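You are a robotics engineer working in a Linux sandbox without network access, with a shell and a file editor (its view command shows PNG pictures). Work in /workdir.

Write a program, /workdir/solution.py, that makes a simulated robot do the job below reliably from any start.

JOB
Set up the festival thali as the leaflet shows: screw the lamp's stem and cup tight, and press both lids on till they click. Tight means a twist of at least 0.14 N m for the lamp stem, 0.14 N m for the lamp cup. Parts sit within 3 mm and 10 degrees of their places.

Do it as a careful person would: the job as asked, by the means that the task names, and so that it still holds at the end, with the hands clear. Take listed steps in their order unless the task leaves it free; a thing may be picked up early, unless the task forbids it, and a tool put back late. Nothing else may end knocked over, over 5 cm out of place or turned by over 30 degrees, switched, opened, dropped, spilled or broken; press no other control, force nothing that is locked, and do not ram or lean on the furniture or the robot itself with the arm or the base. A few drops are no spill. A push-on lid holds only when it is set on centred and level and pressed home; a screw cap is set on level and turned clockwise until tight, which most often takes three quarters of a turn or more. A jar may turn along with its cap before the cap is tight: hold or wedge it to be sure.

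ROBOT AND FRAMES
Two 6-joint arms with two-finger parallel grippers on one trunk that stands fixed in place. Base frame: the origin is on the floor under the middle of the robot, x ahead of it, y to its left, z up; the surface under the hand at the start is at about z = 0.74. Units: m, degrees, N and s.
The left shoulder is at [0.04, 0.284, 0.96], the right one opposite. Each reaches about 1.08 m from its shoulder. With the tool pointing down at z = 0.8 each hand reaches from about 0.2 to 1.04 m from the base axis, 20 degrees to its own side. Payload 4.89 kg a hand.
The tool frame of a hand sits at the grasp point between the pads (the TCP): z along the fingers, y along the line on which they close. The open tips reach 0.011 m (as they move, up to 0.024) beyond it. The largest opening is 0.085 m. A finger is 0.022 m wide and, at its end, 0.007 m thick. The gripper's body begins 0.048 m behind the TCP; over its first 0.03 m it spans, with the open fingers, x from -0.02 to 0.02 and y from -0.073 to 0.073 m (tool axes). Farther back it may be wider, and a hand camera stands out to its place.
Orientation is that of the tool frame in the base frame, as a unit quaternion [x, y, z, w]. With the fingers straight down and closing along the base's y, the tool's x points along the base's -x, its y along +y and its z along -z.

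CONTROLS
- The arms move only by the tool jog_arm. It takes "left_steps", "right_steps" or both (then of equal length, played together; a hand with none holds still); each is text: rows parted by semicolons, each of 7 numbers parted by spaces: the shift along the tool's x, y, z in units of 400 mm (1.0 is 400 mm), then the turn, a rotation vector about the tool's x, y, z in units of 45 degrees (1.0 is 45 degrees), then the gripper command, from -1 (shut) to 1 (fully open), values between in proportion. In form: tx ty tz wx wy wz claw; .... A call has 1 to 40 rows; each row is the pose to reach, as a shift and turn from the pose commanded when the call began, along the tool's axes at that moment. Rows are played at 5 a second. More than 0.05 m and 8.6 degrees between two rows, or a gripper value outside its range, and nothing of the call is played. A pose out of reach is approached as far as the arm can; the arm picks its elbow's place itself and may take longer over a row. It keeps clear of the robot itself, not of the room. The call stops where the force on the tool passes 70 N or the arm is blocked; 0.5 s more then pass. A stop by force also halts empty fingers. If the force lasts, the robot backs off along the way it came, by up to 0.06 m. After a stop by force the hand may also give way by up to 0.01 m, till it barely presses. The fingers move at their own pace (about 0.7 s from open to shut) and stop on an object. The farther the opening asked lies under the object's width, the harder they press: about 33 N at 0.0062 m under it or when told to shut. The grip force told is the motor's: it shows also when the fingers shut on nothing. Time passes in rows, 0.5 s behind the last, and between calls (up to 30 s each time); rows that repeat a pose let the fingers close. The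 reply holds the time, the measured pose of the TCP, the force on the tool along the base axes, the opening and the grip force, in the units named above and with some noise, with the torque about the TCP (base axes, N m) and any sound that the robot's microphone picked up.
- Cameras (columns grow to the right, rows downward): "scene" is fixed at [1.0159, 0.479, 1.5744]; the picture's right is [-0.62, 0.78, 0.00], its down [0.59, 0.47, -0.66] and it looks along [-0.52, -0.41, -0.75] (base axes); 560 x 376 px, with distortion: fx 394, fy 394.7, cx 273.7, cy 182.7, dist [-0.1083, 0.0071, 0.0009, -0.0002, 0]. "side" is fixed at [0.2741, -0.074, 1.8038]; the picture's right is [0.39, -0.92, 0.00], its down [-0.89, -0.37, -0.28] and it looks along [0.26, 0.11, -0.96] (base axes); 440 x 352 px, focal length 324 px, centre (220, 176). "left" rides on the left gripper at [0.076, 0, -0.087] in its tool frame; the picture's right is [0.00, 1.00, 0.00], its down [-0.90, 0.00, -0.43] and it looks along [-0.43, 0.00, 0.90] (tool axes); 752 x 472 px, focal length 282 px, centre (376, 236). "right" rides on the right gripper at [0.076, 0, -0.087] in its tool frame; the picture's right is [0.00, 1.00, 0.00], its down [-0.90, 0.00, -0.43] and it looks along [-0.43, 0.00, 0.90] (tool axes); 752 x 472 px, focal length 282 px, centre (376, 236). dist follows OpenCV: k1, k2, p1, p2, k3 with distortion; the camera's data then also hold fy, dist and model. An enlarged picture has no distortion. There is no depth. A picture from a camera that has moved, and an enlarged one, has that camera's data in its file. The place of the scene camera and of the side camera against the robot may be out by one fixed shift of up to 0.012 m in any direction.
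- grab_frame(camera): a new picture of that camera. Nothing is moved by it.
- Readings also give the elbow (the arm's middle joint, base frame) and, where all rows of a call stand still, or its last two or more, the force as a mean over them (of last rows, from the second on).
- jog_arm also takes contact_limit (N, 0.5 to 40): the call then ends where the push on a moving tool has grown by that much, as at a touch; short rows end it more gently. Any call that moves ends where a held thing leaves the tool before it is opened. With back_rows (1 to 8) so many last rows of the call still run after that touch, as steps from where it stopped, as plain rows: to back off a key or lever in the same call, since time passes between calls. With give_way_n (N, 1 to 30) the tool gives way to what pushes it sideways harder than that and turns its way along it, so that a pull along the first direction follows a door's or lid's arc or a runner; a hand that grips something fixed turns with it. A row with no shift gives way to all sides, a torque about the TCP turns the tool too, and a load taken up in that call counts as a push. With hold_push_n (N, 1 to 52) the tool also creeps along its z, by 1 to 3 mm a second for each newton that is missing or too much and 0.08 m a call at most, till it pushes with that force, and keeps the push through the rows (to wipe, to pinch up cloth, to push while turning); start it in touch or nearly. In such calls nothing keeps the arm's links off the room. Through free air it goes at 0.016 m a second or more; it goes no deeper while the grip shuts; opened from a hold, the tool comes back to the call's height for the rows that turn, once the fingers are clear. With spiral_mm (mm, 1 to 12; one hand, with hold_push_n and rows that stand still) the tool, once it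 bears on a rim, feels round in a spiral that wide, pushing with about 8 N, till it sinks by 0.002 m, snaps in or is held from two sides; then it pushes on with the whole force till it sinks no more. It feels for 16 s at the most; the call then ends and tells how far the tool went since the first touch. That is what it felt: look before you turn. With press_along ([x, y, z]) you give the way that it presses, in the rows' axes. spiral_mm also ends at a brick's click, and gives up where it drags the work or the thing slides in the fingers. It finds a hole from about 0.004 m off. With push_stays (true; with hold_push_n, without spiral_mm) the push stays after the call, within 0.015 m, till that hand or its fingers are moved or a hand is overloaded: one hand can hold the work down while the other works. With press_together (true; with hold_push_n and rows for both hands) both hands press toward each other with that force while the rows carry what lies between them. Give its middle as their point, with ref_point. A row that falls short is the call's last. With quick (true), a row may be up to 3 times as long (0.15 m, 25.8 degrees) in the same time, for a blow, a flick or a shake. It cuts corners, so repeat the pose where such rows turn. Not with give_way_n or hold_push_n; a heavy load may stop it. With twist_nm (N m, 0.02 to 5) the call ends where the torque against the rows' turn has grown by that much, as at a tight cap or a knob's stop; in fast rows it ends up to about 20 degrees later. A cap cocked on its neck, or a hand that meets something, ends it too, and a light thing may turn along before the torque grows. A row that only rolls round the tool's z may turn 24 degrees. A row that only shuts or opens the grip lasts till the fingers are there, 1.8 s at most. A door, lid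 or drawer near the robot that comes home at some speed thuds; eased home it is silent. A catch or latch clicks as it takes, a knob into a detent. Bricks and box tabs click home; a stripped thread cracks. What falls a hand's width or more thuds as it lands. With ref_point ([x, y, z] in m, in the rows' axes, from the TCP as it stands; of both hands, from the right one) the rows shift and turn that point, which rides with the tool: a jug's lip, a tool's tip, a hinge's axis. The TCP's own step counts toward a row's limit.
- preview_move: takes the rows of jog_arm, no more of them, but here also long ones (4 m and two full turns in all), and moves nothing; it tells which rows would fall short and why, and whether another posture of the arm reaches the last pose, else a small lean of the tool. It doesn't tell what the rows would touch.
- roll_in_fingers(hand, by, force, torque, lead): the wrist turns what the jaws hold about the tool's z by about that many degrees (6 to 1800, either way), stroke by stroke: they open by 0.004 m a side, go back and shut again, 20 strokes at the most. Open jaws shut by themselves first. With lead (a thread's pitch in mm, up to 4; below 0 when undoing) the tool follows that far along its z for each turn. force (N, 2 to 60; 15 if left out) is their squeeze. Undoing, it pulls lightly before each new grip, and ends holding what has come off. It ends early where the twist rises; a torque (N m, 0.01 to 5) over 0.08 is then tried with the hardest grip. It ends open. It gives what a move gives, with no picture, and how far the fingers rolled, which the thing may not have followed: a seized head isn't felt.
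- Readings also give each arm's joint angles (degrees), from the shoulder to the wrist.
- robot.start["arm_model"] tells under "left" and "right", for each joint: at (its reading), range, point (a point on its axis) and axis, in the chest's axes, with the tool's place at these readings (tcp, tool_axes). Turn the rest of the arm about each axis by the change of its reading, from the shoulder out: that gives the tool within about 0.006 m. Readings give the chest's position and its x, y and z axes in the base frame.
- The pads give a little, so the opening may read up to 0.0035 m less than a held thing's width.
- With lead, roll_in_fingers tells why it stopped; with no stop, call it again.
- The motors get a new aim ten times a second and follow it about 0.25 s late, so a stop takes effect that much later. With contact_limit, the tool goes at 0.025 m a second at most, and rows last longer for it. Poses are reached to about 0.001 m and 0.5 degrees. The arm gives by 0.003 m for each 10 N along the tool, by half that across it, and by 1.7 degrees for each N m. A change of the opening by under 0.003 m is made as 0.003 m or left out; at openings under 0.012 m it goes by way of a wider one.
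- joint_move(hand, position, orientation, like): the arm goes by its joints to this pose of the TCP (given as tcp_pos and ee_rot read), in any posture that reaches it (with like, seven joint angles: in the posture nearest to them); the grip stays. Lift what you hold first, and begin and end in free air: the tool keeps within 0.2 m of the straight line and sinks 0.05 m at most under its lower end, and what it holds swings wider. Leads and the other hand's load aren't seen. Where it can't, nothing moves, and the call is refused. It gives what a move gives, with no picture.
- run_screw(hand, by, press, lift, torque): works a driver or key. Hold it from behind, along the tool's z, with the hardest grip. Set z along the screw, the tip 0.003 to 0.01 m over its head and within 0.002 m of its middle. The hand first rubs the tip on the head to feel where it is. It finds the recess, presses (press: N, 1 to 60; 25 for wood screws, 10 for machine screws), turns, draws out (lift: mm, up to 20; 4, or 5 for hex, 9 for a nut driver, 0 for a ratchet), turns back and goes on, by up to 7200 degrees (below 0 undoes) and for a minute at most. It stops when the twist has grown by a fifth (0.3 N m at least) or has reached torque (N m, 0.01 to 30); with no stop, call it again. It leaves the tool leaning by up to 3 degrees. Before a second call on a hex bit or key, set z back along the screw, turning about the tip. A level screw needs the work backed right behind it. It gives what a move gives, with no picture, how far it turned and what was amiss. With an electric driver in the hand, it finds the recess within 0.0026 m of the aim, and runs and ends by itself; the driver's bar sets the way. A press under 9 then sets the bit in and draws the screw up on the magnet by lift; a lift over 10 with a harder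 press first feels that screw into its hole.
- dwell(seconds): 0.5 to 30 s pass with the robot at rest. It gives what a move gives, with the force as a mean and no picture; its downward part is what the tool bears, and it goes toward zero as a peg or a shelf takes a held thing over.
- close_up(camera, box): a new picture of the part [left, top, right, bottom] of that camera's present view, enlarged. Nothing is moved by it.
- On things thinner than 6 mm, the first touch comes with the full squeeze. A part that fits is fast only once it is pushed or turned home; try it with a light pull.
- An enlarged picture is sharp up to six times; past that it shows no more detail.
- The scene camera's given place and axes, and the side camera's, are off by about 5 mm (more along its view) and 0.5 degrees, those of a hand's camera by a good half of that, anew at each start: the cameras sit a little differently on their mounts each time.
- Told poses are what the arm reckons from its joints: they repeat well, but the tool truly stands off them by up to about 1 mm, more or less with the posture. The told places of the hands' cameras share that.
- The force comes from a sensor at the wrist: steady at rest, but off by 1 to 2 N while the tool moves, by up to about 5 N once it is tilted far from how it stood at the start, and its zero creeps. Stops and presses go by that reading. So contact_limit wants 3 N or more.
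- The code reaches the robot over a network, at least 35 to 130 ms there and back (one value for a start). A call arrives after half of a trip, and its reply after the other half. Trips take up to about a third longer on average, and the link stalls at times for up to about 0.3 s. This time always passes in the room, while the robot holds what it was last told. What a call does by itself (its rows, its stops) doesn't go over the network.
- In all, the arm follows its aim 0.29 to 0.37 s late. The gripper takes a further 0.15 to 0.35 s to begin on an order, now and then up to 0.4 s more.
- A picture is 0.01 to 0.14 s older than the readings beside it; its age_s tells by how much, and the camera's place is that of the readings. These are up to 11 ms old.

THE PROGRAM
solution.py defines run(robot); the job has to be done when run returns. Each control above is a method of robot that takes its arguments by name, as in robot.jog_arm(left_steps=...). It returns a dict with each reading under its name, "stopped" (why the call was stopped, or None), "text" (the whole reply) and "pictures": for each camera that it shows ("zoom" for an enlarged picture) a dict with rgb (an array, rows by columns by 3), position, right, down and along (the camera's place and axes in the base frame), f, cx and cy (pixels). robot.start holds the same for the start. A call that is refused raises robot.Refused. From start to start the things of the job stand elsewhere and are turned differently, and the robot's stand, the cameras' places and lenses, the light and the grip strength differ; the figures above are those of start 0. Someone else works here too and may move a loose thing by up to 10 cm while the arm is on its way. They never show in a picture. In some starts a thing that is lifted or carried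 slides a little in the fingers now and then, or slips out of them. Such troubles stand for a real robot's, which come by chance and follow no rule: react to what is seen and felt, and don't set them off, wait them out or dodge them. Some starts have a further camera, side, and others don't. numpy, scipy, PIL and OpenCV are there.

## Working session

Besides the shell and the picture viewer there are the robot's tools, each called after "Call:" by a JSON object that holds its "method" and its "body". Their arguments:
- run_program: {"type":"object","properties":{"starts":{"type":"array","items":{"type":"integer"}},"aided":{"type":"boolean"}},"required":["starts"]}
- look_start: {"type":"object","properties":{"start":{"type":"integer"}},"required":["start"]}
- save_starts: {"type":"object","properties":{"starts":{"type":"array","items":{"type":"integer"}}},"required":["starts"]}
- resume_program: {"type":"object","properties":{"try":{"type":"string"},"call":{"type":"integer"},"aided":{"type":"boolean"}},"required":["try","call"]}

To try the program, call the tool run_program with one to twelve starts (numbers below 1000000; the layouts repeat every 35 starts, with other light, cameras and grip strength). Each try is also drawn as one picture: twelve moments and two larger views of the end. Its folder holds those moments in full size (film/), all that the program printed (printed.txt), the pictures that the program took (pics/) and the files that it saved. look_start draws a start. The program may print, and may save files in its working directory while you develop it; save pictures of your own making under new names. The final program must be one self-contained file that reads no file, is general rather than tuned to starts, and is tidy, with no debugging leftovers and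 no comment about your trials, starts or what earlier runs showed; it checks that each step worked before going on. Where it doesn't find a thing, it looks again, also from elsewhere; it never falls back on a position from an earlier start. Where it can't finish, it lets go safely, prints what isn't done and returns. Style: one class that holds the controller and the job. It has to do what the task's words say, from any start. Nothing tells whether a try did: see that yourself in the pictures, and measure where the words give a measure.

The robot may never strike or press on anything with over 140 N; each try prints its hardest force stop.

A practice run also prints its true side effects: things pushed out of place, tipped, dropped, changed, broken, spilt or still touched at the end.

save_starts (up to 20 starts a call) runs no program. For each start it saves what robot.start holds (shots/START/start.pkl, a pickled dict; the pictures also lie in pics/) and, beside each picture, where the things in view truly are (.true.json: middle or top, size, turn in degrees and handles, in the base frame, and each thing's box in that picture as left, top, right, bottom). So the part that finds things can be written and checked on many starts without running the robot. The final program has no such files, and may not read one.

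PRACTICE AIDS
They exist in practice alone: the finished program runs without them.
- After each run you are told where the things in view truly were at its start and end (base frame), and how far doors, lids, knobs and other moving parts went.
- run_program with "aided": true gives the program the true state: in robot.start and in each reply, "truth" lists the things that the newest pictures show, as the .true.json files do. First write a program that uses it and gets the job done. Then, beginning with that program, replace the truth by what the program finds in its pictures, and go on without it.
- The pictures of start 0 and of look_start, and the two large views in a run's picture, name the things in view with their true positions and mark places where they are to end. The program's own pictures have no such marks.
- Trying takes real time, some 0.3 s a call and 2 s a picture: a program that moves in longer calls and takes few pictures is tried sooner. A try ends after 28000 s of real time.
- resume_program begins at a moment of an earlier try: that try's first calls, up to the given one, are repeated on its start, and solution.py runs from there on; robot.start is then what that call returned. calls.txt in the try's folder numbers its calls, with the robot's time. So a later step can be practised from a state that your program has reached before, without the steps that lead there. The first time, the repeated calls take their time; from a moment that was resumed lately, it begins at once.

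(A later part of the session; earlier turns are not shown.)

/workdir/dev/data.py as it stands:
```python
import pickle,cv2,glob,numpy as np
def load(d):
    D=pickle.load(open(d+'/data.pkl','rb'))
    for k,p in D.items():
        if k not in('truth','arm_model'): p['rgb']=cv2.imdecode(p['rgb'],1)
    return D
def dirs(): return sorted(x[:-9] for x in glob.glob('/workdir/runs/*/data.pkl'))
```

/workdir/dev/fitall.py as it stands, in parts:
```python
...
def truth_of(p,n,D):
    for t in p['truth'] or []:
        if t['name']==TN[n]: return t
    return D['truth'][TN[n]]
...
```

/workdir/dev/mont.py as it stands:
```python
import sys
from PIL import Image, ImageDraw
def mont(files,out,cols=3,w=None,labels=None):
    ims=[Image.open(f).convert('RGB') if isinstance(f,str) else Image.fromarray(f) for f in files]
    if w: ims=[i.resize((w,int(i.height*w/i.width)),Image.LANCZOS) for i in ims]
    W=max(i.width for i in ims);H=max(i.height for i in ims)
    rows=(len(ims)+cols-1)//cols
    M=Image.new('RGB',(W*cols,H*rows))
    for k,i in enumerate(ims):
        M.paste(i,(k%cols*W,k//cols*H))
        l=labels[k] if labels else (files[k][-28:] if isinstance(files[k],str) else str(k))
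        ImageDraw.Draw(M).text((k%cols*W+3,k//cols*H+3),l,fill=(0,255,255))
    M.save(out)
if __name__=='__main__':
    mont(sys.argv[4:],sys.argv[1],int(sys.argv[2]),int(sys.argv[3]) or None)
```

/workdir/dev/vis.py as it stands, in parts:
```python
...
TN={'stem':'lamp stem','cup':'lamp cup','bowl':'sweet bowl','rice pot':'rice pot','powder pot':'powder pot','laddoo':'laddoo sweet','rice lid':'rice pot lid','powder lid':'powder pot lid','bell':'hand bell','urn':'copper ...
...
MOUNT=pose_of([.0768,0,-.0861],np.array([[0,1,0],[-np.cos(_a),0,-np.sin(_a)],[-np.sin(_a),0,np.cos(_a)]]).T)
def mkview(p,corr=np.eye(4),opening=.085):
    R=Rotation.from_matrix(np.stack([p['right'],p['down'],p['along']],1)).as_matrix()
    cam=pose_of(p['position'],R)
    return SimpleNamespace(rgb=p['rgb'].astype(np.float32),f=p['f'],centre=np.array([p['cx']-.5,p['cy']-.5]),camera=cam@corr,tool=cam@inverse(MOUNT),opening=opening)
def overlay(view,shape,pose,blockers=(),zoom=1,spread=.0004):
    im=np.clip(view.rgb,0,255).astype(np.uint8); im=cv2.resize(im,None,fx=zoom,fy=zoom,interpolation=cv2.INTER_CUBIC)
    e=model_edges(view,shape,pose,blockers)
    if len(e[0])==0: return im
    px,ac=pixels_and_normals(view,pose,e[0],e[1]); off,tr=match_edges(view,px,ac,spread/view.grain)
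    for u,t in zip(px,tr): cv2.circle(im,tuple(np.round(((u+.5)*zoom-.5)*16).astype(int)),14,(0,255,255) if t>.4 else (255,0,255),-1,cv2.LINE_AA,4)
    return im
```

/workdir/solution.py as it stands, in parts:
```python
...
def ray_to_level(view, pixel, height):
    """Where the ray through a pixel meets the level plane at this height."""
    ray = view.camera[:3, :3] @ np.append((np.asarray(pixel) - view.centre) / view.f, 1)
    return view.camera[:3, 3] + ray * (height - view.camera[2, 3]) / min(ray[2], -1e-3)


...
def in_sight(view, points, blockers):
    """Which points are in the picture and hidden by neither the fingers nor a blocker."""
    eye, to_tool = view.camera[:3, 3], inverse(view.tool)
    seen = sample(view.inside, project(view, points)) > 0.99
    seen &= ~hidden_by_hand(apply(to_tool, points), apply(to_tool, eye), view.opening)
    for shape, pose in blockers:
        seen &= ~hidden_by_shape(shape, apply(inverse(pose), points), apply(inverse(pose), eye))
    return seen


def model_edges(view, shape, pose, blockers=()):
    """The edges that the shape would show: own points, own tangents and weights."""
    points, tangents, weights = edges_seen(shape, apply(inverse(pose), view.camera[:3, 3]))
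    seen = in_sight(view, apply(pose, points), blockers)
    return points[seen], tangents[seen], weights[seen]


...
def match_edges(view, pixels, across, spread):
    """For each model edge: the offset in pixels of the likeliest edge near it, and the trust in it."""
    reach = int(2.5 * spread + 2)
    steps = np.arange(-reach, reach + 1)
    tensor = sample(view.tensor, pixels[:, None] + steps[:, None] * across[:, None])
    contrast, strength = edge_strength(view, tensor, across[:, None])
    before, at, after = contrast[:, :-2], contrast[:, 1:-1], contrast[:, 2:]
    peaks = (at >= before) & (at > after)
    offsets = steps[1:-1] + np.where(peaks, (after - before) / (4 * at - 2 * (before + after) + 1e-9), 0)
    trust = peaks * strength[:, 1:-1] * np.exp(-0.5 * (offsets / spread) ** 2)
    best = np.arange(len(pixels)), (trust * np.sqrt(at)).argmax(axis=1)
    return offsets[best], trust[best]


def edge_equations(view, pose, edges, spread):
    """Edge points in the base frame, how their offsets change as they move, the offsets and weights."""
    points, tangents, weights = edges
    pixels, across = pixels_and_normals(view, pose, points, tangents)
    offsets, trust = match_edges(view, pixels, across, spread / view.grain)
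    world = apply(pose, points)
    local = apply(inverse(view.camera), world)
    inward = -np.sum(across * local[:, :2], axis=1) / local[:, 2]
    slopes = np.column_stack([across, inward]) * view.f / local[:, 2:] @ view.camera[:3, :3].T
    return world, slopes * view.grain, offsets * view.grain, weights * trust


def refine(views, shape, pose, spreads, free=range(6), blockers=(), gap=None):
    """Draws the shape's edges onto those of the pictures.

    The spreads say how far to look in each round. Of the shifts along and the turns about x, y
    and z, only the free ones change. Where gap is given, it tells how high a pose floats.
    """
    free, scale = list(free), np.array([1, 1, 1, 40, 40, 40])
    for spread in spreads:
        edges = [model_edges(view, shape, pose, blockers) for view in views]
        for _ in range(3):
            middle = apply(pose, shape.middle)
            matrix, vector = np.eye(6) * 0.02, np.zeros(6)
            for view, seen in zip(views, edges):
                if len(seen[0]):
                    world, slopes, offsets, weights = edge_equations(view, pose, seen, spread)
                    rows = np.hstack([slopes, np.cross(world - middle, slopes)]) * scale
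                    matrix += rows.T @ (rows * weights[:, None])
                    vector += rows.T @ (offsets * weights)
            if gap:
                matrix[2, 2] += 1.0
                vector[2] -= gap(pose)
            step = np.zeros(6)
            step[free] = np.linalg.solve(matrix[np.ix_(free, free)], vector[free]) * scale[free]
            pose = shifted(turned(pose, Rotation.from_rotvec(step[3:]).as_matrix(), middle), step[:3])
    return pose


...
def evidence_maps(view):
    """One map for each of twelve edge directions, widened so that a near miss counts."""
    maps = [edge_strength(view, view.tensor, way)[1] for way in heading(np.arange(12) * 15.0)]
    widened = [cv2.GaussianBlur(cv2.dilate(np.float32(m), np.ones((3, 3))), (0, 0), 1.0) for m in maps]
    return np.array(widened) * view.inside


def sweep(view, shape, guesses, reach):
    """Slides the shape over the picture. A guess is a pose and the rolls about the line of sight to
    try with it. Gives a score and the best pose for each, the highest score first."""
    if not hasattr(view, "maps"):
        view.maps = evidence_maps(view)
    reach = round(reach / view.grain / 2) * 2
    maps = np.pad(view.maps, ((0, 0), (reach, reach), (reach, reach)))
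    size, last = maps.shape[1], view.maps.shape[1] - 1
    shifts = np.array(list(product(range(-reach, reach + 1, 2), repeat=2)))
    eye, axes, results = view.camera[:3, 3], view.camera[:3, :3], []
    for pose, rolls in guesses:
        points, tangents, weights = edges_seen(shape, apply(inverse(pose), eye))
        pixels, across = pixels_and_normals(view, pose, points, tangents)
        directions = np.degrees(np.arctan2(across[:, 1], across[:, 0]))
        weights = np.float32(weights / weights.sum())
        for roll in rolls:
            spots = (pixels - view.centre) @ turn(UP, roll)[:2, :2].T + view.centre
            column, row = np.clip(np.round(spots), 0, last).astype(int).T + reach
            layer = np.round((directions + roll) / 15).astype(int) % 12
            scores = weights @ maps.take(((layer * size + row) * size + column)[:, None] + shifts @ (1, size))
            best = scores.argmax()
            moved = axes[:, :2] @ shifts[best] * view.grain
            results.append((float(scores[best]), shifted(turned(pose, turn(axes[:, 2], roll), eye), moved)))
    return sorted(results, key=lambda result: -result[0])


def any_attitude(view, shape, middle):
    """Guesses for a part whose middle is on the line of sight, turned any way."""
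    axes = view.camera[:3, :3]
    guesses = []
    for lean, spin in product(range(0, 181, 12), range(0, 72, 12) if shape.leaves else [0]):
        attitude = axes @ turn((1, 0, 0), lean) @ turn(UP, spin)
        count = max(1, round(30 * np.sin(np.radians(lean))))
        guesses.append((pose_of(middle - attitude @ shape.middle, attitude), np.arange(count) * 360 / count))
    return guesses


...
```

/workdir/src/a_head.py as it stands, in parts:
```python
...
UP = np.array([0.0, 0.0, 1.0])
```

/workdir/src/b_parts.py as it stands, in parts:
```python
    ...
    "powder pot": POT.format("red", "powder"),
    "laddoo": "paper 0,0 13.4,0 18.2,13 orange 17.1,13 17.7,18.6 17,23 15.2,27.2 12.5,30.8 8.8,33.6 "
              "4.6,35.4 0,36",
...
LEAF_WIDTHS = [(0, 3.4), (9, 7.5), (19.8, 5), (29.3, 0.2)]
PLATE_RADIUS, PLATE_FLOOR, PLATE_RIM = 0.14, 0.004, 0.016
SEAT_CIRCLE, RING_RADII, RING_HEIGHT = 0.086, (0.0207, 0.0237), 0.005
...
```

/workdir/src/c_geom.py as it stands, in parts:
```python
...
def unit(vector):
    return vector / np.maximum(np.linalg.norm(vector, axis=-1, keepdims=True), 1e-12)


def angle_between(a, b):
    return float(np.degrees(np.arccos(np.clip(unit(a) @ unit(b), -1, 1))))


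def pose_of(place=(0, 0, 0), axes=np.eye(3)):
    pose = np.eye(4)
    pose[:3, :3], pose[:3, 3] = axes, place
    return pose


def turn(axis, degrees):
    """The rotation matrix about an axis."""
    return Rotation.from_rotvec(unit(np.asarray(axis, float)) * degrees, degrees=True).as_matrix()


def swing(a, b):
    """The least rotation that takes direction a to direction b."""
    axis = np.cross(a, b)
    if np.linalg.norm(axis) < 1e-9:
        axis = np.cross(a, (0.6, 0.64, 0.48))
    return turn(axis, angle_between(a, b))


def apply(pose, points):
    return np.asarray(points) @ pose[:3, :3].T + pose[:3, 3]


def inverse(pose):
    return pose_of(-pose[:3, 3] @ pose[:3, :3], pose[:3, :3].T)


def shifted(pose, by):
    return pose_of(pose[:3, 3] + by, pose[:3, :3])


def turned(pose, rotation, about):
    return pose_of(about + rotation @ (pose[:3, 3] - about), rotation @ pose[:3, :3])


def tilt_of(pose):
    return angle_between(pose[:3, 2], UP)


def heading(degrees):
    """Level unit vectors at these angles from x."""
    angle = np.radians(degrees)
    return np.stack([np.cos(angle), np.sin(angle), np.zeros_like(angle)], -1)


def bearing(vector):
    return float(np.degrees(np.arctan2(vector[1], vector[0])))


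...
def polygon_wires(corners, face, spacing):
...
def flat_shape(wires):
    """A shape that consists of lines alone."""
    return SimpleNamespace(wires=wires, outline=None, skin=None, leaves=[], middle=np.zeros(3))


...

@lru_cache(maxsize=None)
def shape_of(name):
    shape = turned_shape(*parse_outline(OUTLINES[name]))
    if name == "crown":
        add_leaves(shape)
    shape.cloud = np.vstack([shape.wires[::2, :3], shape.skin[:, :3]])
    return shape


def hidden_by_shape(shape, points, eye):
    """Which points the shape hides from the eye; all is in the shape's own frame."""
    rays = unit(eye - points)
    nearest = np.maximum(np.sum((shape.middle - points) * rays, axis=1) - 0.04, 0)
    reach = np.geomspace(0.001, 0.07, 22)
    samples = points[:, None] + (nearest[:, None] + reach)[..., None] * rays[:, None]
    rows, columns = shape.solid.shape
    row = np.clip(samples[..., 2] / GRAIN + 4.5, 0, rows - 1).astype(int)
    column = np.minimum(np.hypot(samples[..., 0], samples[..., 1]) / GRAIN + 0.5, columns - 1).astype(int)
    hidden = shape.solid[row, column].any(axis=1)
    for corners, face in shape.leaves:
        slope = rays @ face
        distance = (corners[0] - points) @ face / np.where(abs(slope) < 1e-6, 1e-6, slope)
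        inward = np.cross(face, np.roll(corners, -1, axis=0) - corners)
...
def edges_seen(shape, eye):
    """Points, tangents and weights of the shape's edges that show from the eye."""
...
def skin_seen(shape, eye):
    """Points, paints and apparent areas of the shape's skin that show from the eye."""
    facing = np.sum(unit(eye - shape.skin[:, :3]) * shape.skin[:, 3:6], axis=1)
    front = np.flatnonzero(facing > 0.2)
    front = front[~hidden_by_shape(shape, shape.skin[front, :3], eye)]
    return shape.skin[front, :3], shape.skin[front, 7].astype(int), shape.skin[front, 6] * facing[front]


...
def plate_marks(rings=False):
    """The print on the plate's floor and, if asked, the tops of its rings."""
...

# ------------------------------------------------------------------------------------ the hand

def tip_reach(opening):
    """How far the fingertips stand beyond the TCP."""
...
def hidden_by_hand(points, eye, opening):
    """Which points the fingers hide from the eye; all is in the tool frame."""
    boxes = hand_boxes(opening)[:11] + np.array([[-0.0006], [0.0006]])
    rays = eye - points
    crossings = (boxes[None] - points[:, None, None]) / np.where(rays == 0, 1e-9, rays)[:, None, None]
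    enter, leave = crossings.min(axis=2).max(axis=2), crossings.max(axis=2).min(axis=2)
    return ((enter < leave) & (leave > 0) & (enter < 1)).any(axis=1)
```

View /tmp/m.png

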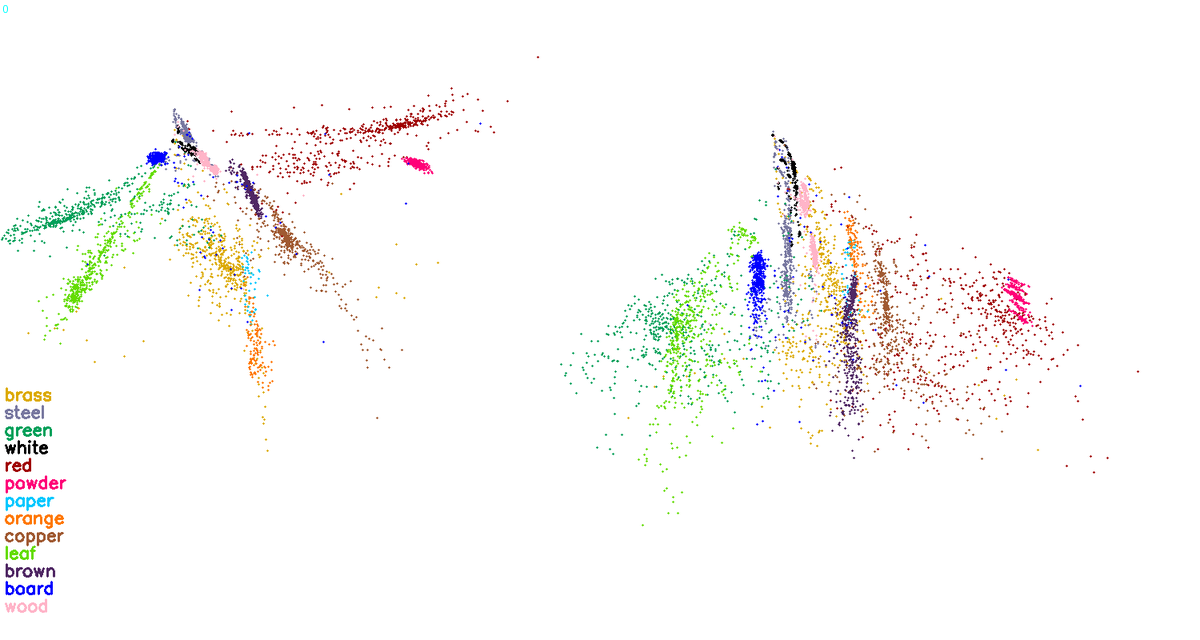

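```bash
cd /workdir && python - <<'E'
s=open('src/b_parts.py').read()
a=s.index('PLATE_RADIUS')
s=s[:a]+'''# Each paint's hues, from glossy to matt, and their scatter. A hue is the pair log(red / green),
# log(blue / green), counted from the hue of the board. The last two paints are the background.
HUES = {
    "brass": ((0.22, -0.38), (0.46, -0.75), 0.11),
    "steel": ((0.10, 0.22), (0.18, 0.10), 0.035),
    "white": ((0.12, 0.12), (0.22, 0.04), 0.035),
    "green": ((-0.12, -0.16), (-0.85, -0.45), 0.07),
    "leaf": ((-0.07, -0.12), (-0.55, -0.90), 0.055),
    "red": ((0.55, 0.06), (1.70, 0.22), 0.10),
    "powder": ((1.25, 0.02), (1.55, -0.05), 0.06),
    "orange": ((0.50, -0.60), (0.58, -1.25), 0.05),
    "copper": ((0.60, -0.30), (1.10, -0.95), 0.06),
    "brown": ((0.45, -0.06), (0.58, -0.32), 0.04),
    "board": ((-0.03, 0.01), (0.03, 0.0), 0.03),
    "wood": ((0.23, 0.03), (0.35, -0.09), 0.03),
}
PAINTS = list(HUES)

# The plate's frame lies in the middle of its floor, with the stud on the side of -x.
PLATE_RADIUS, PLATE_FLOOR, PLATE_RIM = 0.14, 0.005, 0.011
SEAT_CIRCLE, RING_RADII, RING_HEIGHT = 0.086, (0.0207, 0.0237), 0.005
PETAL = [(50, 0, 0), (46, 2.1, 0), (42, 3.9, 0), (38, 5.4, 0), (34, 6.6, 0)]
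BOARD_SIZE = np.array([0.32, 0.8, 0.009])
EASEL_SIZE = np.array([0.193, 0.42, 0.265])
'''
s=s.replace('"paper 0,0','"white 0,0')
open('src/b_parts.py','w').write(s)

s=open('src/c_geom.py').read()
s=s.replace('''

# ------------------------------------------------------------------------------------ the hand''','''

@lru_cache(maxsize=None)
def board_outline():
    corners = np.array([(-1, -1, 0), (1, -1, 0), (1, 1, 0), (-1, 1, 0)]) * BOARD_SIZE / 2
    return flat_shape(polygon_wires(corners, UP, 0.008))


@lru_cache(maxsize=None)
def easel_outline():
    """The leaflet, which is the front of a tent; the tent's frame lies in the middle of its foot."""
    corners = np.array([(-0.5, -0.5, 0), (-0.5, 0.5, 0), (0, 0.5, 1), (0, -0.5, 1)]) * EASEL_SIZE
    return flat_shape(polygon_wires(corners, np.array([-0.94, 0, 0.34]), 0.008))


@lru_cache(maxsize=None)
def easel_cloud():
    x, y = np.meshgrid(np.linspace(-0.5, 0.5, 130), np.linspace(-0.5, 0.5, 150))
    return np.stack([x, y, 1 - 2 * abs(x)], -1).reshape(-1, 3) * EASEL_SIZE


# ------------------------------------------------------------------------------------ the hand''')
open('src/c_geom.py','w').write(s)
E
cat > src/d_vision.py <<'E'


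# -------------------------------------------------------------------------------------- vision
#
# A view holds a picture (rgb, f, centre), the pose of its camera (x right, y down, z along), the
# colour that the board has for this camera, and the pose and opening of the hand that carries it.

def project(view, points):
    local = apply(inverse(view.camera), points)
    return view.centre + view.f * local[..., :2] / np.maximum(local[..., 2:], 1e-3)


def ray_to_level(view, pixel, height):
    """Where the ray through a pixel meets the level plane at this height."""
    ray = view.camera[:3, :3] @ np.append((np.asarray(pixel) - view.centre) / view.f, 1)
    return view.camera[:3, 3] + ray * (height - view.camera[2, 3]) / min(ray[2], -1e-3)


def slid_to_height(view, shape, pose, rise):
    """The pose, moved along the line of sight till it has risen by so much."""
    sight = apply(pose, shape.middle) - view.camera[:3, 3]
    return shifted(pose, sight * rise / sight[2])


def sample(image, pixels):
    pixels = np.asarray(pixels, np.float32)
    flat = pixels.reshape(len(pixels), -1, 2)
    values = cv2.remap(image, flat, None, cv2.INTER_LINEAR, borderMode=cv2.BORDER_CONSTANT)
    return values.reshape(pixels.shape[:-1] + image.shape[2:])


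def with_edges(view, grain):
    """Adds the measures of the picture's edges to a view whose pixels are about grain wide."""
    log = np.log(cv2.GaussianBlur(view.rgb, (0, 0), 0.8) + 15)
    grey = log.mean(axis=2, keepdims=True)
    channels = 0.6 * grey + 1.6 * (log - grey)
    dx, dy = cv2.Sobel(channels, -1, 1, 0, scale=1 / 8), cv2.Sobel(channels, -1, 0, 1, scale=1 / 8)
    view.tensor = np.dstack([(dx * dx).sum(2), (dx * dy).sum(2), (dy * dy).sum(2)])
    view.faint = 0.012 + 2 * np.sqrt(np.percentile(view.tensor[..., 0] + view.tensor[..., 2], 30))
    view.grain, view.maps, view.paints = grain, None, None
    return view


def focus(view, point, radius, grain):
    """The view as a camera would see it that looks straight at the point."""
    sight = point - view.camera[:3, 3]
    axes = swing(view.camera[:3, 2], sight) @ view.camera[:3, :3]
    half = round(radius / grain)
    near = SimpleNamespace(**vars(view))
    near.camera = pose_of(view.camera[:3, 3], axes)
    near.f, near.centre = np.linalg.norm(sight) / grain, np.array([half, half], float)

    def lens(of):
        return np.array([[of.f, 0, of.centre[0]], [0, of.f, of.centre[1]], [0, 0, 1]])

    def warp(image):
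        mapping = lens(near) @ axes.T @ view.camera[:3, :3] @ np.linalg.inv(lens(view))
        return cv2.warpPerspective(image, mapping, (2 * half + 1,) * 2, borderMode=cv2.BORDER_REPLICATE)

    near.rgb = warp(cv2.GaussianBlur(view.rgb, (0, 0), max(0.6, 0.45 * view.f / near.f)))
    near.inside = warp(view.inside)
    return with_edges(near, grain)


def paint_odds(rgb, board_colour):
    """For each paint: by what logarithm it explains each colour better than just anything would."""
    log = np.log((rgb + 6) / (board_colour + 6))
    hue = log[..., [0, 2]] - log[..., 1:2]
    noise = 0.8 / (rgb.min(axis=-1) + 6)
    densities = []
    for start, end, scatter in HUES.values():
        line = np.subtract(end, start)
        along = np.clip((hue - start) @ line / (line @ line), 0, 1)
        variance = scatter ** 2 + noise ** 2
        miss = np.sum((hue - start - along[..., None] * line) ** 2, axis=-1) / variance
        area = 2 * np.pi * variance + np.sqrt(2 * np.pi * variance) * np.linalg.norm(line)
        densities.append((1 + miss / 6) ** -4 / area)
    anything = 0.5 * np.mean(densities, axis=0) + 0.25 * (densities[-2] + densities[-1]) + 0.02
    odds = np.log(0.15 + 0.85 * np.minimum(np.array(densities) / anything, 7))
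    return np.float32(np.where(rgb.min(axis=-1) > 235, np.maximum(odds, 0) * 0 + 0.3, odds))


def paint_maps(view):
    if view.paints is None:
        view.paints = paint_odds(cv2.GaussianBlur(view.rgb, (0, 0), 0.7), view.board_colour)
    return view.paints


def edge_strength(view, tensor, across):
    """The contrast across this direction and, from 0 to 1, how clearly that is an edge."""
    x, y = across[..., 0], across[..., 1]
    normal = tensor[..., 0] * x * x + 2 * tensor[..., 1] * x * y + tensor[..., 2] * y * y
    along = tensor[..., 0] + tensor[..., 2] - normal
    contrast = np.maximum(normal - 5 * along, 0)
    return np.sqrt(contrast), contrast / (contrast + view.faint ** 2)


def in_sight(view, points, blockers=()):
    """Which points are in the picture and hidden by neither the fingers nor a blocker."""
    eye, to_tool = view.camera[:3, 3], inverse(view.tool)
    seen = sample(view.inside, project(view, points)) > 0.99
    seen &= ~hidden_by_hand(apply(to_tool, points), apply(to_tool, eye), view.opening)
    for shape, pose in blockers:
        seen &= ~hidden_by_shape(shape, apply(inverse(pose), points), apply(inverse(pose), eye))
    return seen


def model_edges(view, shape, pose, blockers=()):
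    """The edges that the shape would show: own points, own tangents and weights."""
    points, tangents, weights = edges_seen(shape, apply(inverse(pose), view.camera[:3, 3]))
    seen = in_sight(view, apply(pose, points), blockers) if len(points) else []
    return points[seen], tangents[seen], weights[seen]


def pixels_and_normals(view, pose, points, tangents):
    pixels = project(view, apply(pose, points))
    along = unit(project(view, apply(pose, points + tangents * 1e-4)) - pixels)
    return pixels, along[:, ::-1] * (1, -1)


def match_edges(view, pixels, across, spread):
    """For each model edge: the offset in pixels of the likeliest edge near it, and the trust in it."""
    reach = int(2.5 * spread + 2)
    steps = np.arange(-reach, reach + 1)
    tensor = sample(view.tensor, pixels[:, None] + steps[:, None] * across[:, None])
    contrast, strength = edge_strength(view, tensor, across[:, None])
    before, at, after = contrast[:, :-2], contrast[:, 1:-1], contrast[:, 2:]
    peaks = (at >= before) & (at > after)
    offsets = steps[1:-1] + (after - before) / np.where(peaks, 4 * at - 2 * (before + after), np.inf)
    trust = peaks * strength[:, 1:-1] * np.exp(-0.5 * (offsets / spread) ** 2)
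    best = np.arange(len(pixels)), (trust * np.sqrt(at)).argmax(axis=1)
    return offsets[best], trust[best]


def edge_equations(view, pose, edges, spread):
    """Edge points in the base frame, how their offsets change as they move, the offsets and weights."""
    points, tangents, weights = edges
    pixels, across = pixels_and_normals(view, pose, points, tangents)
    offsets, trust = match_edges(view, pixels, across, spread / view.grain)
    world = apply(pose, points)
    local = apply(inverse(view.camera), world)
    inward = -np.sum(across * local[:, :2], axis=1) / local[:, 2]
    slopes = np.column_stack([across, inward]) * view.f / local[:, 2:] @ view.camera[:3, :3].T
    return world, slopes * view.grain, offsets * view.grain, weights * trust


ANY_WAY, ON_THE_LEVEL, UNTILTED = (0, 1, 2, 3, 4, 5), (0, 1, 5), (0, 1, 2, 5)


def refine(views, shape, pose, spreads, free=ANY_WAY, blockers=(), gap=None):
    """Draws the shape's edges onto those of the pictures.

    The spreads say how far to look in each round. Of the shifts along and the turns about x, y
    and z, only the free ones change. Where gap is given, it tells how high a pose floats.
    """
    free, scale = list(free), np.array([1, 1, 1, 40, 40, 40])
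    for spread in spreads:
        edges = [model_edges(view, shape, pose, blockers) for view in views]
        for _ in range(3):
            middle = apply(pose, shape.middle)
            matrix, vector = np.eye(6) * 0.02, np.zeros(6)
            for view, seen in zip(views, edges):
                if len(seen[0]):
                    world, slopes, offsets, weights = edge_equations(view, pose, seen, spread)
                    rows = np.hstack([slopes, np.cross(world - middle, slopes)]) * scale
                    matrix += rows.T @ (rows * weights[:, None])
                    vector += rows.T @ (offsets * weights)
            if gap:
                matrix[2, 2] += 1.0
                vector[2] -= gap(shape, pose)
            step = np.zeros(6)
            step[free] = np.linalg.solve(matrix[np.ix_(free, free)], vector[free]) * scale[free]
            pose = shifted(turned(pose, Rotation.from_rotvec(step[3:]).as_matrix(), middle), step[:3])
    return pose


def edge_support(views, shape, pose, blockers=(), spread=0.0005):
    """The share of the shape's edges that the pictures bear out, and how many edge points show."""
    borne, count = 0.0, 0.0
    for view in views:
        edges = model_edges(view, shape, pose, blockers)
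        if len(edges[0]):
            borne += edge_equations(view, pose, edges, spread)[3].sum()
            count += edges[2].sum()
    return borne / max(count, 12), count / len(views)


def paint_support(views, shape, pose, blockers=()):
    """The mean odds of the shape's paints in the pictures, and the area that shows."""
    total, area = 0.0, 0.0
    for view in views:
        points, paints, areas = skin_seen(shape, apply(inverse(pose), view.camera[:3, 3]))
        seen = in_sight(view, apply(pose, points), blockers)
        column, row = np.round(project(view, apply(pose, points[seen]))).astype(int).T
        total += paint_maps(view)[paints[seen], row, column] @ areas[seen]
        area += areas[seen].sum()
    return total / max(area, 1e-4), area / len(views)


def judge(views, shape, pose, blockers=()):
    """A sighting: the pose, the evidence for it, and whether that is enough to believe it."""
    edges, count = edge_support(views, shape, pose, blockers)
    paint, area = paint_support(views, shape, pose, blockers)
    return SimpleNamespace(pose=pose, edges=edges, paint=paint, sure=edges > 0.55 and paint > 0.2,
                           evidence=(edges - 0.45) * np.sqrt(count / 20) + paint * area / 0.003)


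def evidence_maps(view):
    """One map for each of twelve edge directions, widened so that a near miss counts."""
    if view.maps is None:
        maps = [edge_strength(view, view.tensor, way)[1] for way in heading(np.arange(12) * 15.0)]
        widened = [cv2.GaussianBlur(cv2.dilate(np.float32(m), np.ones((3, 3))), (0, 0), 1.0) for m in maps]
        view.maps = np.array(widened) * view.inside
    return view.maps


def sweep(view, shape, guesses, reach):
    """Slides the shape over the picture. A guess is a pose and the rolls about the line of sight to
    try with it. Gives the best pose for each, the best of all first."""
    maps = evidence_maps(view)
    if shape.skin is not None:
        maps = np.concatenate([maps, paint_maps(view) * view.inside])
    reach = round(reach / view.grain / 2) * 2
    maps = np.pad(maps, ((0, 0), (reach, reach), (reach, reach)))
    size, last = maps.shape[1], len(view.rgb) - 1
    shifts = np.array(list(product(range(-reach, reach + 1, 2), repeat=2)))
    eye, axes, results = view.camera[:3, 3], view.camera[:3, :3], []
    for pose, rolls in guesses:
        points, tangents, weights = edges_seen(shape, apply(inverse(pose), eye))
        pixels, across = pixels_and_normals(view, pose, points, tangents)
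        directions = np.degrees(np.arctan2(across[:, 1], across[:, 0]))
        weights, paints = weights / max(weights.sum(), 1), np.zeros(0, int)
        if shape.skin is not None:
            points, paints, areas = (row[::2] for row in skin_seen(shape, apply(inverse(pose), eye)))
            pixels = np.vstack([pixels, project(view, apply(pose, points))])
            weights = np.concatenate([weights, 0.2 * areas / areas.sum()])
        for roll in rolls:
            spots = (pixels - view.centre) @ turn(UP, roll)[:2, :2].T + view.centre
            column, row = np.clip(np.round(spots), 0, last).astype(int).T + reach
            layer = np.concatenate([np.round((directions + roll) / 15).astype(int) % 12, paints + 12])
            cells = ((layer * size + row) * size + column)[:, None] + shifts @ (1, size)
            scores = np.float32(weights) @ maps.take(cells)
            moved = axes[:, :2] @ shifts[scores.argmax()] * view.grain
            results.append((scores.max(), shifted(turned(pose, turn(axes[:, 2], roll), eye), moved)))
    return [pose for _, pose in sorted(results, key=lambda result: -result[0])]


def any_attitude(view, shape, middle):
    """Guesses for a part whose middle is on the line of sight, turned any way."""
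    axes = view.camera[:3, :3]
    guesses = []
    for lean, spin in product(range(0, 181, 12), range(0, 72, 12) if shape.leaves else [0]):
        attitude = axes @ turn((1, 0, 0), lean) @ turn(UP, spin)
        count = max(1, round(30 * np.sin(np.radians(lean))))
        guesses.append((pose_of(middle - attitude @ shape.middle, attitude), np.arange(count) * 360 / count))
    return guesses


def distinct(poses, count):
    """The first poses whose axes differ clearly from each other."""
    chosen = []
    for pose in poses:
        if len(chosen) < count and all(angle_between(pose[:3, 2], other[:3, 2]) > 17 for other in chosen):
            chosen.append(pose)
    return chosen


def recognise(views, shape, spot, gap, reach=0.012, blockers=()):
    """The likeliest sighting of a part that rests near the spot. The search is in the first view."""
    view = views[0]
    spot = spot - gap(shape, pose_of(spot - shape.middle)) * unit(view.camera[:3, 3] - spot)
    coarse = [focus(each, spot, 0.052 + reach, 0.0006) for each in views]

    def rested(pose):
        for _ in range(2):
            pose = slid_to_height(view, shape, pose, -gap(shape, pose))
        return pose

    def fitted(pose, free):
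        pose = refine(coarse, shape, rested(pose), (0.0018, 0.001, 0.0007), free, blockers, gap)
        sighting = judge(coarse, shape, pose, blockers)
        sighting.evidence += 0.15 * (free == UNTILTED) - min(1, (gap(shape, pose) / 0.012) ** 2)
        sighting.free = free
        return sighting

    standing = [(pose_of(spot - shape.middle, turn(UP, spin)), [0]) for spin in range(0, 72, 8)]
    sightings = [fitted(sweep(coarse[0], shape, standing, reach)[0], UNTILTED)]
    sightings += [fitted(pose, ANY_WAY) for pose in
                  distinct(sweep(coarse[0], shape, any_attitude(coarse[0], shape, spot), reach), 5)]
    best = max(sightings, key=lambda sighting: sighting.evidence)
    fine = [focus(each, apply(best.pose, shape.middle), 0.046, 0.0003) for each in views]
    best.pose = refine(fine, shape, best.pose, (0.0006, 0.0004), best.free, blockers, gap)
    return best


def follow(view, shape, pose, reach, free=ANY_WAY, blockers=()):
    """The sighting of a part that should be near this pose."""
    middle = apply(pose, shape.middle)
    coarse, fine = focus(view, middle, 0.046 + reach, 0.0005), focus(view, middle, 0.046 + reach, 0.0003)
    starts = [pose, sweep(coarse, shape, [(pose, [0])], reach)[0]]
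    sightings = [judge([coarse], shape, refine([coarse], shape, start, (0.001, 0.0007), free, blockers),
                       blockers) for start in starts]
    best = max(sightings, key=lambda sighting: sighting.evidence)
    best.pose = refine([fine], shape, best.pose, (0.0005, 0.0003), free, blockers)
    return best


def fit_plate(view, guess, turns, reach, blockers=()):
    """The pose of the plate as one view shows it, and the support for it."""
    marks = plate_marks(rings=True)
    near = focus(view, guess[:3, 3], 0.135 + reach, 0.0009)
    along = near.camera[:3, 2]
    guesses = [(shifted(turned(guess, turn(UP, angle), guess[:3, 3]), depth * along), [0])
               for angle in turns for depth in (-0.005, 0, 0.005)]
    fits = [refine([near], marks, pose, (0.0015, 0.001), blockers=blockers)
            for pose in sweep(near, marks, guesses, reach)[:6]]
    pose = max(fits, key=lambda fit: edge_support([near], marks, fit, blockers, 0.0007)[0])
    near, marks = focus(view, pose[:3, 3], 0.13, 0.0004), plate_marks(rings=False)
    pose = refine([near], marks, pose, (0.0007, 0.0004), blockers=blockers)
    return pose, edge_support([near], marks, pose, blockers, 0.0004)[0]


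def fit_outline(views, shape, guess, reach, turns):
    """The pose of a large thing that stands on the level, from its outline in wide views."""
    wires = shape.wires
    offsets = np.arange(-reach, reach + 0.001, 0.006)
    shifts = np.array(list(product(offsets, offsets, [0])))
    best = -1, guess
    for angle in turns:
        pose, scores = turned(guess, turn(UP, angle), guess[:3, 3]), 0
        points = apply(pose, wires[:, :3]) + shifts[:, None]
        for view in views:
            across = pixels_and_normals(view, pose, wires[:, :3], wires[:, 3:6])[1]
            layer = np.round(np.degrees(np.arctan2(across[:, 1], across[:, 0])) / 15).astype(int) % 12
            pixels = np.clip(project(view, points), 0, np.array(view.inside.shape[::-1]) - 1)
            column, row = np.moveaxis(np.round(pixels).astype(int), -1, 0)
            scores = scores + evidence_maps(view)[layer, row, column].mean(axis=1)
        if scores.max() > best[0]:
            best = scores.max(), shifted(pose, shifts[scores.argmax()])
    pose = refine(views, shape, best[1], (0.004, 0.002), ON_THE_LEVEL)
    return pose, edge_support(views, shape, pose, spread=0.003)[0]


def solve_mount(views, plates):
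    """The shift and turn of a hand camera that bring its views of the plate to agree, the plate's
    pose, and the angle by which the views still disagree."""
    marks = plate_marks(rings=False).wires[::7, :3]
    targets = [project(view, apply(plate, marks)) / view.f for view, plate in zip(views, plates)]

    def unpack(x):
        return (pose_of(x[:3], Rotation.from_rotvec(x[3:6]).as_matrix()),
                pose_of(x[6:9], turn(UP, np.degrees(x[9]))))

    def errors(x):
        fault, plate = unpack(x)
        local = [apply(inverse(view.camera @ fault) @ plate, marks) for view in views]
        misses = [(p[:, :2] / p[:, 2:] + view.centre / view.f - target).ravel()
                  for p, view, target in zip(local, views, targets)]
        return np.concatenate(misses + [x[:3] * 0.2, x[3:6] * 0.1])

    result = least_squares(errors, [0] * 6 + [*plates[0][:3, 3], np.radians(bearing(plates[0][:3, 0]))])
    return (*unpack(result.x), float(np.sqrt(np.mean(result.fun ** 2))))
E
python - <<'E'
s=open('/workdir/dev/vis.py').read()
s=s.replace("def mkview(p,corr=np.eye(4),opening=.085):","def mkview(p,corr=np.eye(4),opening=.085,ref=None):")
s=s.replace("opening=opening)\n","opening=opening,board_colour=ref,inside=np.pad(np.ones((466,746),np.float32),3))\n")
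open('/workdir/dev/vis.py','w').write(s)
E
cat > dev/rec.py <<'E'
from vis import *
from fitall import truth_of
import time
C=pickle.load(open('corr.pkl','rb')); rng=np.random.default_rng(0); ims=[]; Q=[]
for d in dirs():
    D=load(d); c=np.array(D['truth']['green project board']['centre']); c[2]=.749
    g=np.array([[x,y,0] for x in np.linspace(-.14,.14,15) for y in np.r_[-.38:-.15:12j,.15:.38:12j]])+c
    ref={}
    for h in('left','right'):
        v=mkview(D[h+'_survey'],C[d,h]); a=sample(v.rgb,project(v,g)); ref[h]=np.median(a[a.sum(1)>0],0)
    def gap(sh,pose):
        p=apply(pose,sh.cloud); on=(abs(p[:,:2]-c[:2])<BOARD_SIZE[:2]/2-.001).all(1); return (p[:,2]-.74-.009*on).min()
    for n in TN:
        s='%s %-10s'%(d[-2:],n); V={}
        for k in('near_','far_'):
            p=D.get(k+TN[n])
            if p is not None: V[k]=mkview(p,C[d,p['hand']],ref=ref[p['hand']]); V[k+'t']=truth_of(p,n,D)
        for ks in(['near_'],['far_'],['near_','far_']):
            if not all(k in V for k in ks): continue
            t=V[ks[0]+'t']; cc=np.array(t['centre'])
            if len(ks)>1 and np.linalg.norm(cc-V['far_t']['centre'])>.002: continue
            t0=time.time(); sh=shape_of(n); b=recognise([V[k] for k in ks],sh,cc+rng.uniform(-.005,.005,3),gap)
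            e=(apply(b.pose,sh.middle)-cc)*1e3; ok=np.linalg.norm(e)<(4 if n=='crown' else 2.5) and abs(tilt_of(b.pose)-t['tilt'])<5 and b.sure
            s+=' |%4.1f %3.0f/%3d %.2f %.1f %.2f%s'%(np.linalg.norm(e),tilt_of(b.pose),t['tilt'],b.edges,b.paint,b.evidence,' ' if ok else '*'); Q.append((b.edges,b.paint))
            if not ok: ims.append(overlay(focus(V[ks[0]],cc,.045,.0003),sh,b.pose))
        if d==dirs()[0] or '*' in s: print(s,'%.1fs'%(time.time()-t0))
print(np.percentile(Q,[0,2,10,50],axis=0).round(2).T)
if ims: mont(ims[:15],'/tmp/m.png',5,300)
E
cd dev && python rec.py
```

```text
37 stem       | 0.6  99/ 99 0.71 1.6 1.31  | 0.6  99/ 99 0.72 1.5 1.34  | 0.8  99/ 99 0.69 1.6 1.25  0.3s
37 cup        | 1.1   0/  0 0.70 1.7 1.86  | 1.7   6/  0 0.86 1.8 2.32* | 0.7   0/  0 0.73 1.7 1.99  0.3s
37 bowl       | 0.5   0/  0 0.83 1.8 2.63  | 0.9   0/  0 0.97 1.8 3.00  | 0.7   0/  0 0.83 1.8 2.62  0.3s
37 rice pot   | 0.6  20/ 18 0.74 1.8 1.59  | 0.8  18/ 18 0.72 1.5 1.56  | 0.5  18/ 18 0.68 1.6 1.39  0.3s
37 powder pot | 1.2   0/  0 0.70 1.4 1.51  | 1.5   0/  0 0.81 1.7 1.95  | 1.3   0/  0 0.72 1.6 1.63  0.3s
37 laddoo     | 2.8  22/  0 0.88 1.8 1.44* | 1.3   0/  0 0.86 1.5 1.56  | 1.1   0/  0 0.77 1.6 1.31  0.2s
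37 rice lid   | 1.1   0/  0 0.82 1.5 1.59  | 1.4   0/  0 0.86 1.4 1.69  | 1.6   0/  0 0.82 1.4 1.58  0.3s
37 powder lid | 0.2   0/  0 0.81 1.6 1.58  | 1.0   0/  0 0.81 1.6 1.65  | 1.3   0/  0 0.72 1.5 1.39  0.3s
37 bell       | 0.8   0/  0 0.78 1.8 1.60  | 1.5   0/  0 0.77 1.8 1.63  | 1.4   0/  0 0.72 1.8 1.47  0.3s
37 urn        | 1.3  16/ 16 0.78 1.6 2.32  | 4.2   4/ 16 0.51 1.5 1.49* | 1.5  16/ 16 0.76 1.5 2.30  0.4s
37 tea light  | 0.8   0/  0 0.81 1.4 1.41  | 1.2   0/  0 0.79 1.3 1.36  | 1.1   0/  0 0.74 1.4 1.27  0.2s
37 crown      | 3.1  49/ 49 0.71 1.8 1.78  | 3.1  49/ 49 0.72 1.8 1.73  | 3.3  49/ 49 0.71 1.8 1.74  1.0s
37 coconut    | 1.0   0/  0 0.92 1.8 1.45  | 1.3   0/  0 0.94 1.8 1.47  | 1.1   0/  0 0.88 1.8 1.36  0.3s
38 stem       | 1.3 100/ 99 0.63 1.4 1.00  | 1.9 100/ 99 0.68 1.5 1.34  | 1.9  99/ 99 0.50 1.6 0.78* 0.4s
38 cup        | 0.7   0/  0 0.69 0.2 0.95* | 1.8   0/  0 0.70 1.8 1.95  | 1.9   0/  0 0.65 1.1 1.35  0.3s
38 laddoo     | 2.5  22/  0 0.88 1.8 1.46* | 2.2  12/  0 0.81 1.5 1.30* | 2.6  22/  0 0.78 1.6 1.20* 0.3s
44 cup        | 1.0   0/  0 0.66 1.7 1.73  | 3.0  14/  0 0.79 1.8 2.09* | 1.0   0/  0 0.66 1.7 1.79  0.3s
45 rice pot   | 0.8   0/  0 0.59 1.1 1.05  | 0.5   0/  0 0.63 -0.3 0.57* | 0.6   0/  0 0.61 0.4 0.81  0.3s
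45 laddoo     | 1.9  20/  0 0.83 1.7 1.32* | 1.2   0/  0 0.67 1.6 1.10  | 0.6   0/  0 0.56 1.6 0.85  0.3s
63 cup        | 1.0  26/ 27 0.71 1.7 1.76  | 8.1 151/ 27 0.71 1.3 1.17* | 1.7  27/ 27 0.62 1.5 1.29  0.3s
63 powder pot | 0.6   0/  0 0.69 1.5 1.53  | 3.2   0/  0 0.72 1.3 1.59* | 0.6   0/  0 0.47 1.0 0.63* 0.3s
63 laddoo     | 2.5  22/  0 0.88 1.8 1.46* | 0.5   0/  0 0.81 1.5 1.45  | 1.0   0/  0 0.74 1.5 1.25  0.3s
63 rice lid   | 1.3   0/  0 0.70 1.5 1.29  | 2.9   0/  0 0.80 1.7 1.63* | 2.9   0/  0 0.62 1.4 1.09* 0.3s
63 bell       |10.6  28/ 15 0.47 1.8 0.54* | 2.4  19/ 15 0.70 1.6 1.18  | 3.3   9/ 15 0.48 1.5 0.64* 0.3s
63 urn        | 0.7   0/  0 0.64 1.8 2.05  | 4.2   0/  0 0.76 1.7 2.72* | 0.7   0/  0 0.39 1.5 1.17* 0.4s
63 coconut    | 0.4   0/  0 0.88 1.8 1.37  | 2.7   0/  0 0.91 1.8 1.47* | 2.6   0/  0 0.56 1.8 0.73* 0.3s
69 stem       | 1.2 100/ 99 0.64 1.3 1.10  | 2.6 101/ 99 0.72 1.2 1.25* | 2.6 101/ 99 0.57 1.2 0.84* 0.3s
69 cup        | 1.4   0/  0 0.70 1.7 1.88  | 3.4   0/  0 0.75 1.7 2.02* | 1.3   0/  0 0.51 1.7 1.29* 0.3s
69 bowl       | 0.5   0/  0 0.84 1.3 2.27  | 2.6   0/  0 0.86 1.1 2.09* | 0.5   0/  0 0.60 1.2 1.37  0.3s
69 rice pot   | 1.0   0/  0 0.66 1.4 1.37  | 3.0   0/  0 0.69 0.9 1.31* | 1.1   0/  0 0.49 0.9 0.68* 0.3s
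69 laddoo     | 2.3  21/  0 0.85 1.8 1.38* | 0.7   0/  0 0.85 1.5 1.55  | 0.8   0/  0 0.70 1.5 1.15  0.3s
69 urn        | 5.9   0/  0 0.74 0.9 1.63* | 1.0   0/  0 0.63 1.7 2.08  0.3s
69 tea light  | 0.5   0/  0 0.78 1.5 1.39  | 3.9 166/  0 0.95 1.8 1.54* | 1.1   0/  0 0.69 1.7 1.23  0.2s
69 crown      | 3.7   0/  0 0.73 1.7 1.89  | 2.9   0/  0 0.75 1.4 1.75  | 5.1   0/  0 0.67 1.5 1.48* 1.0s
[[ 0.39  0.5   0.64  0.74]
 [-0.26  0.7   1.26  1.61]]
```

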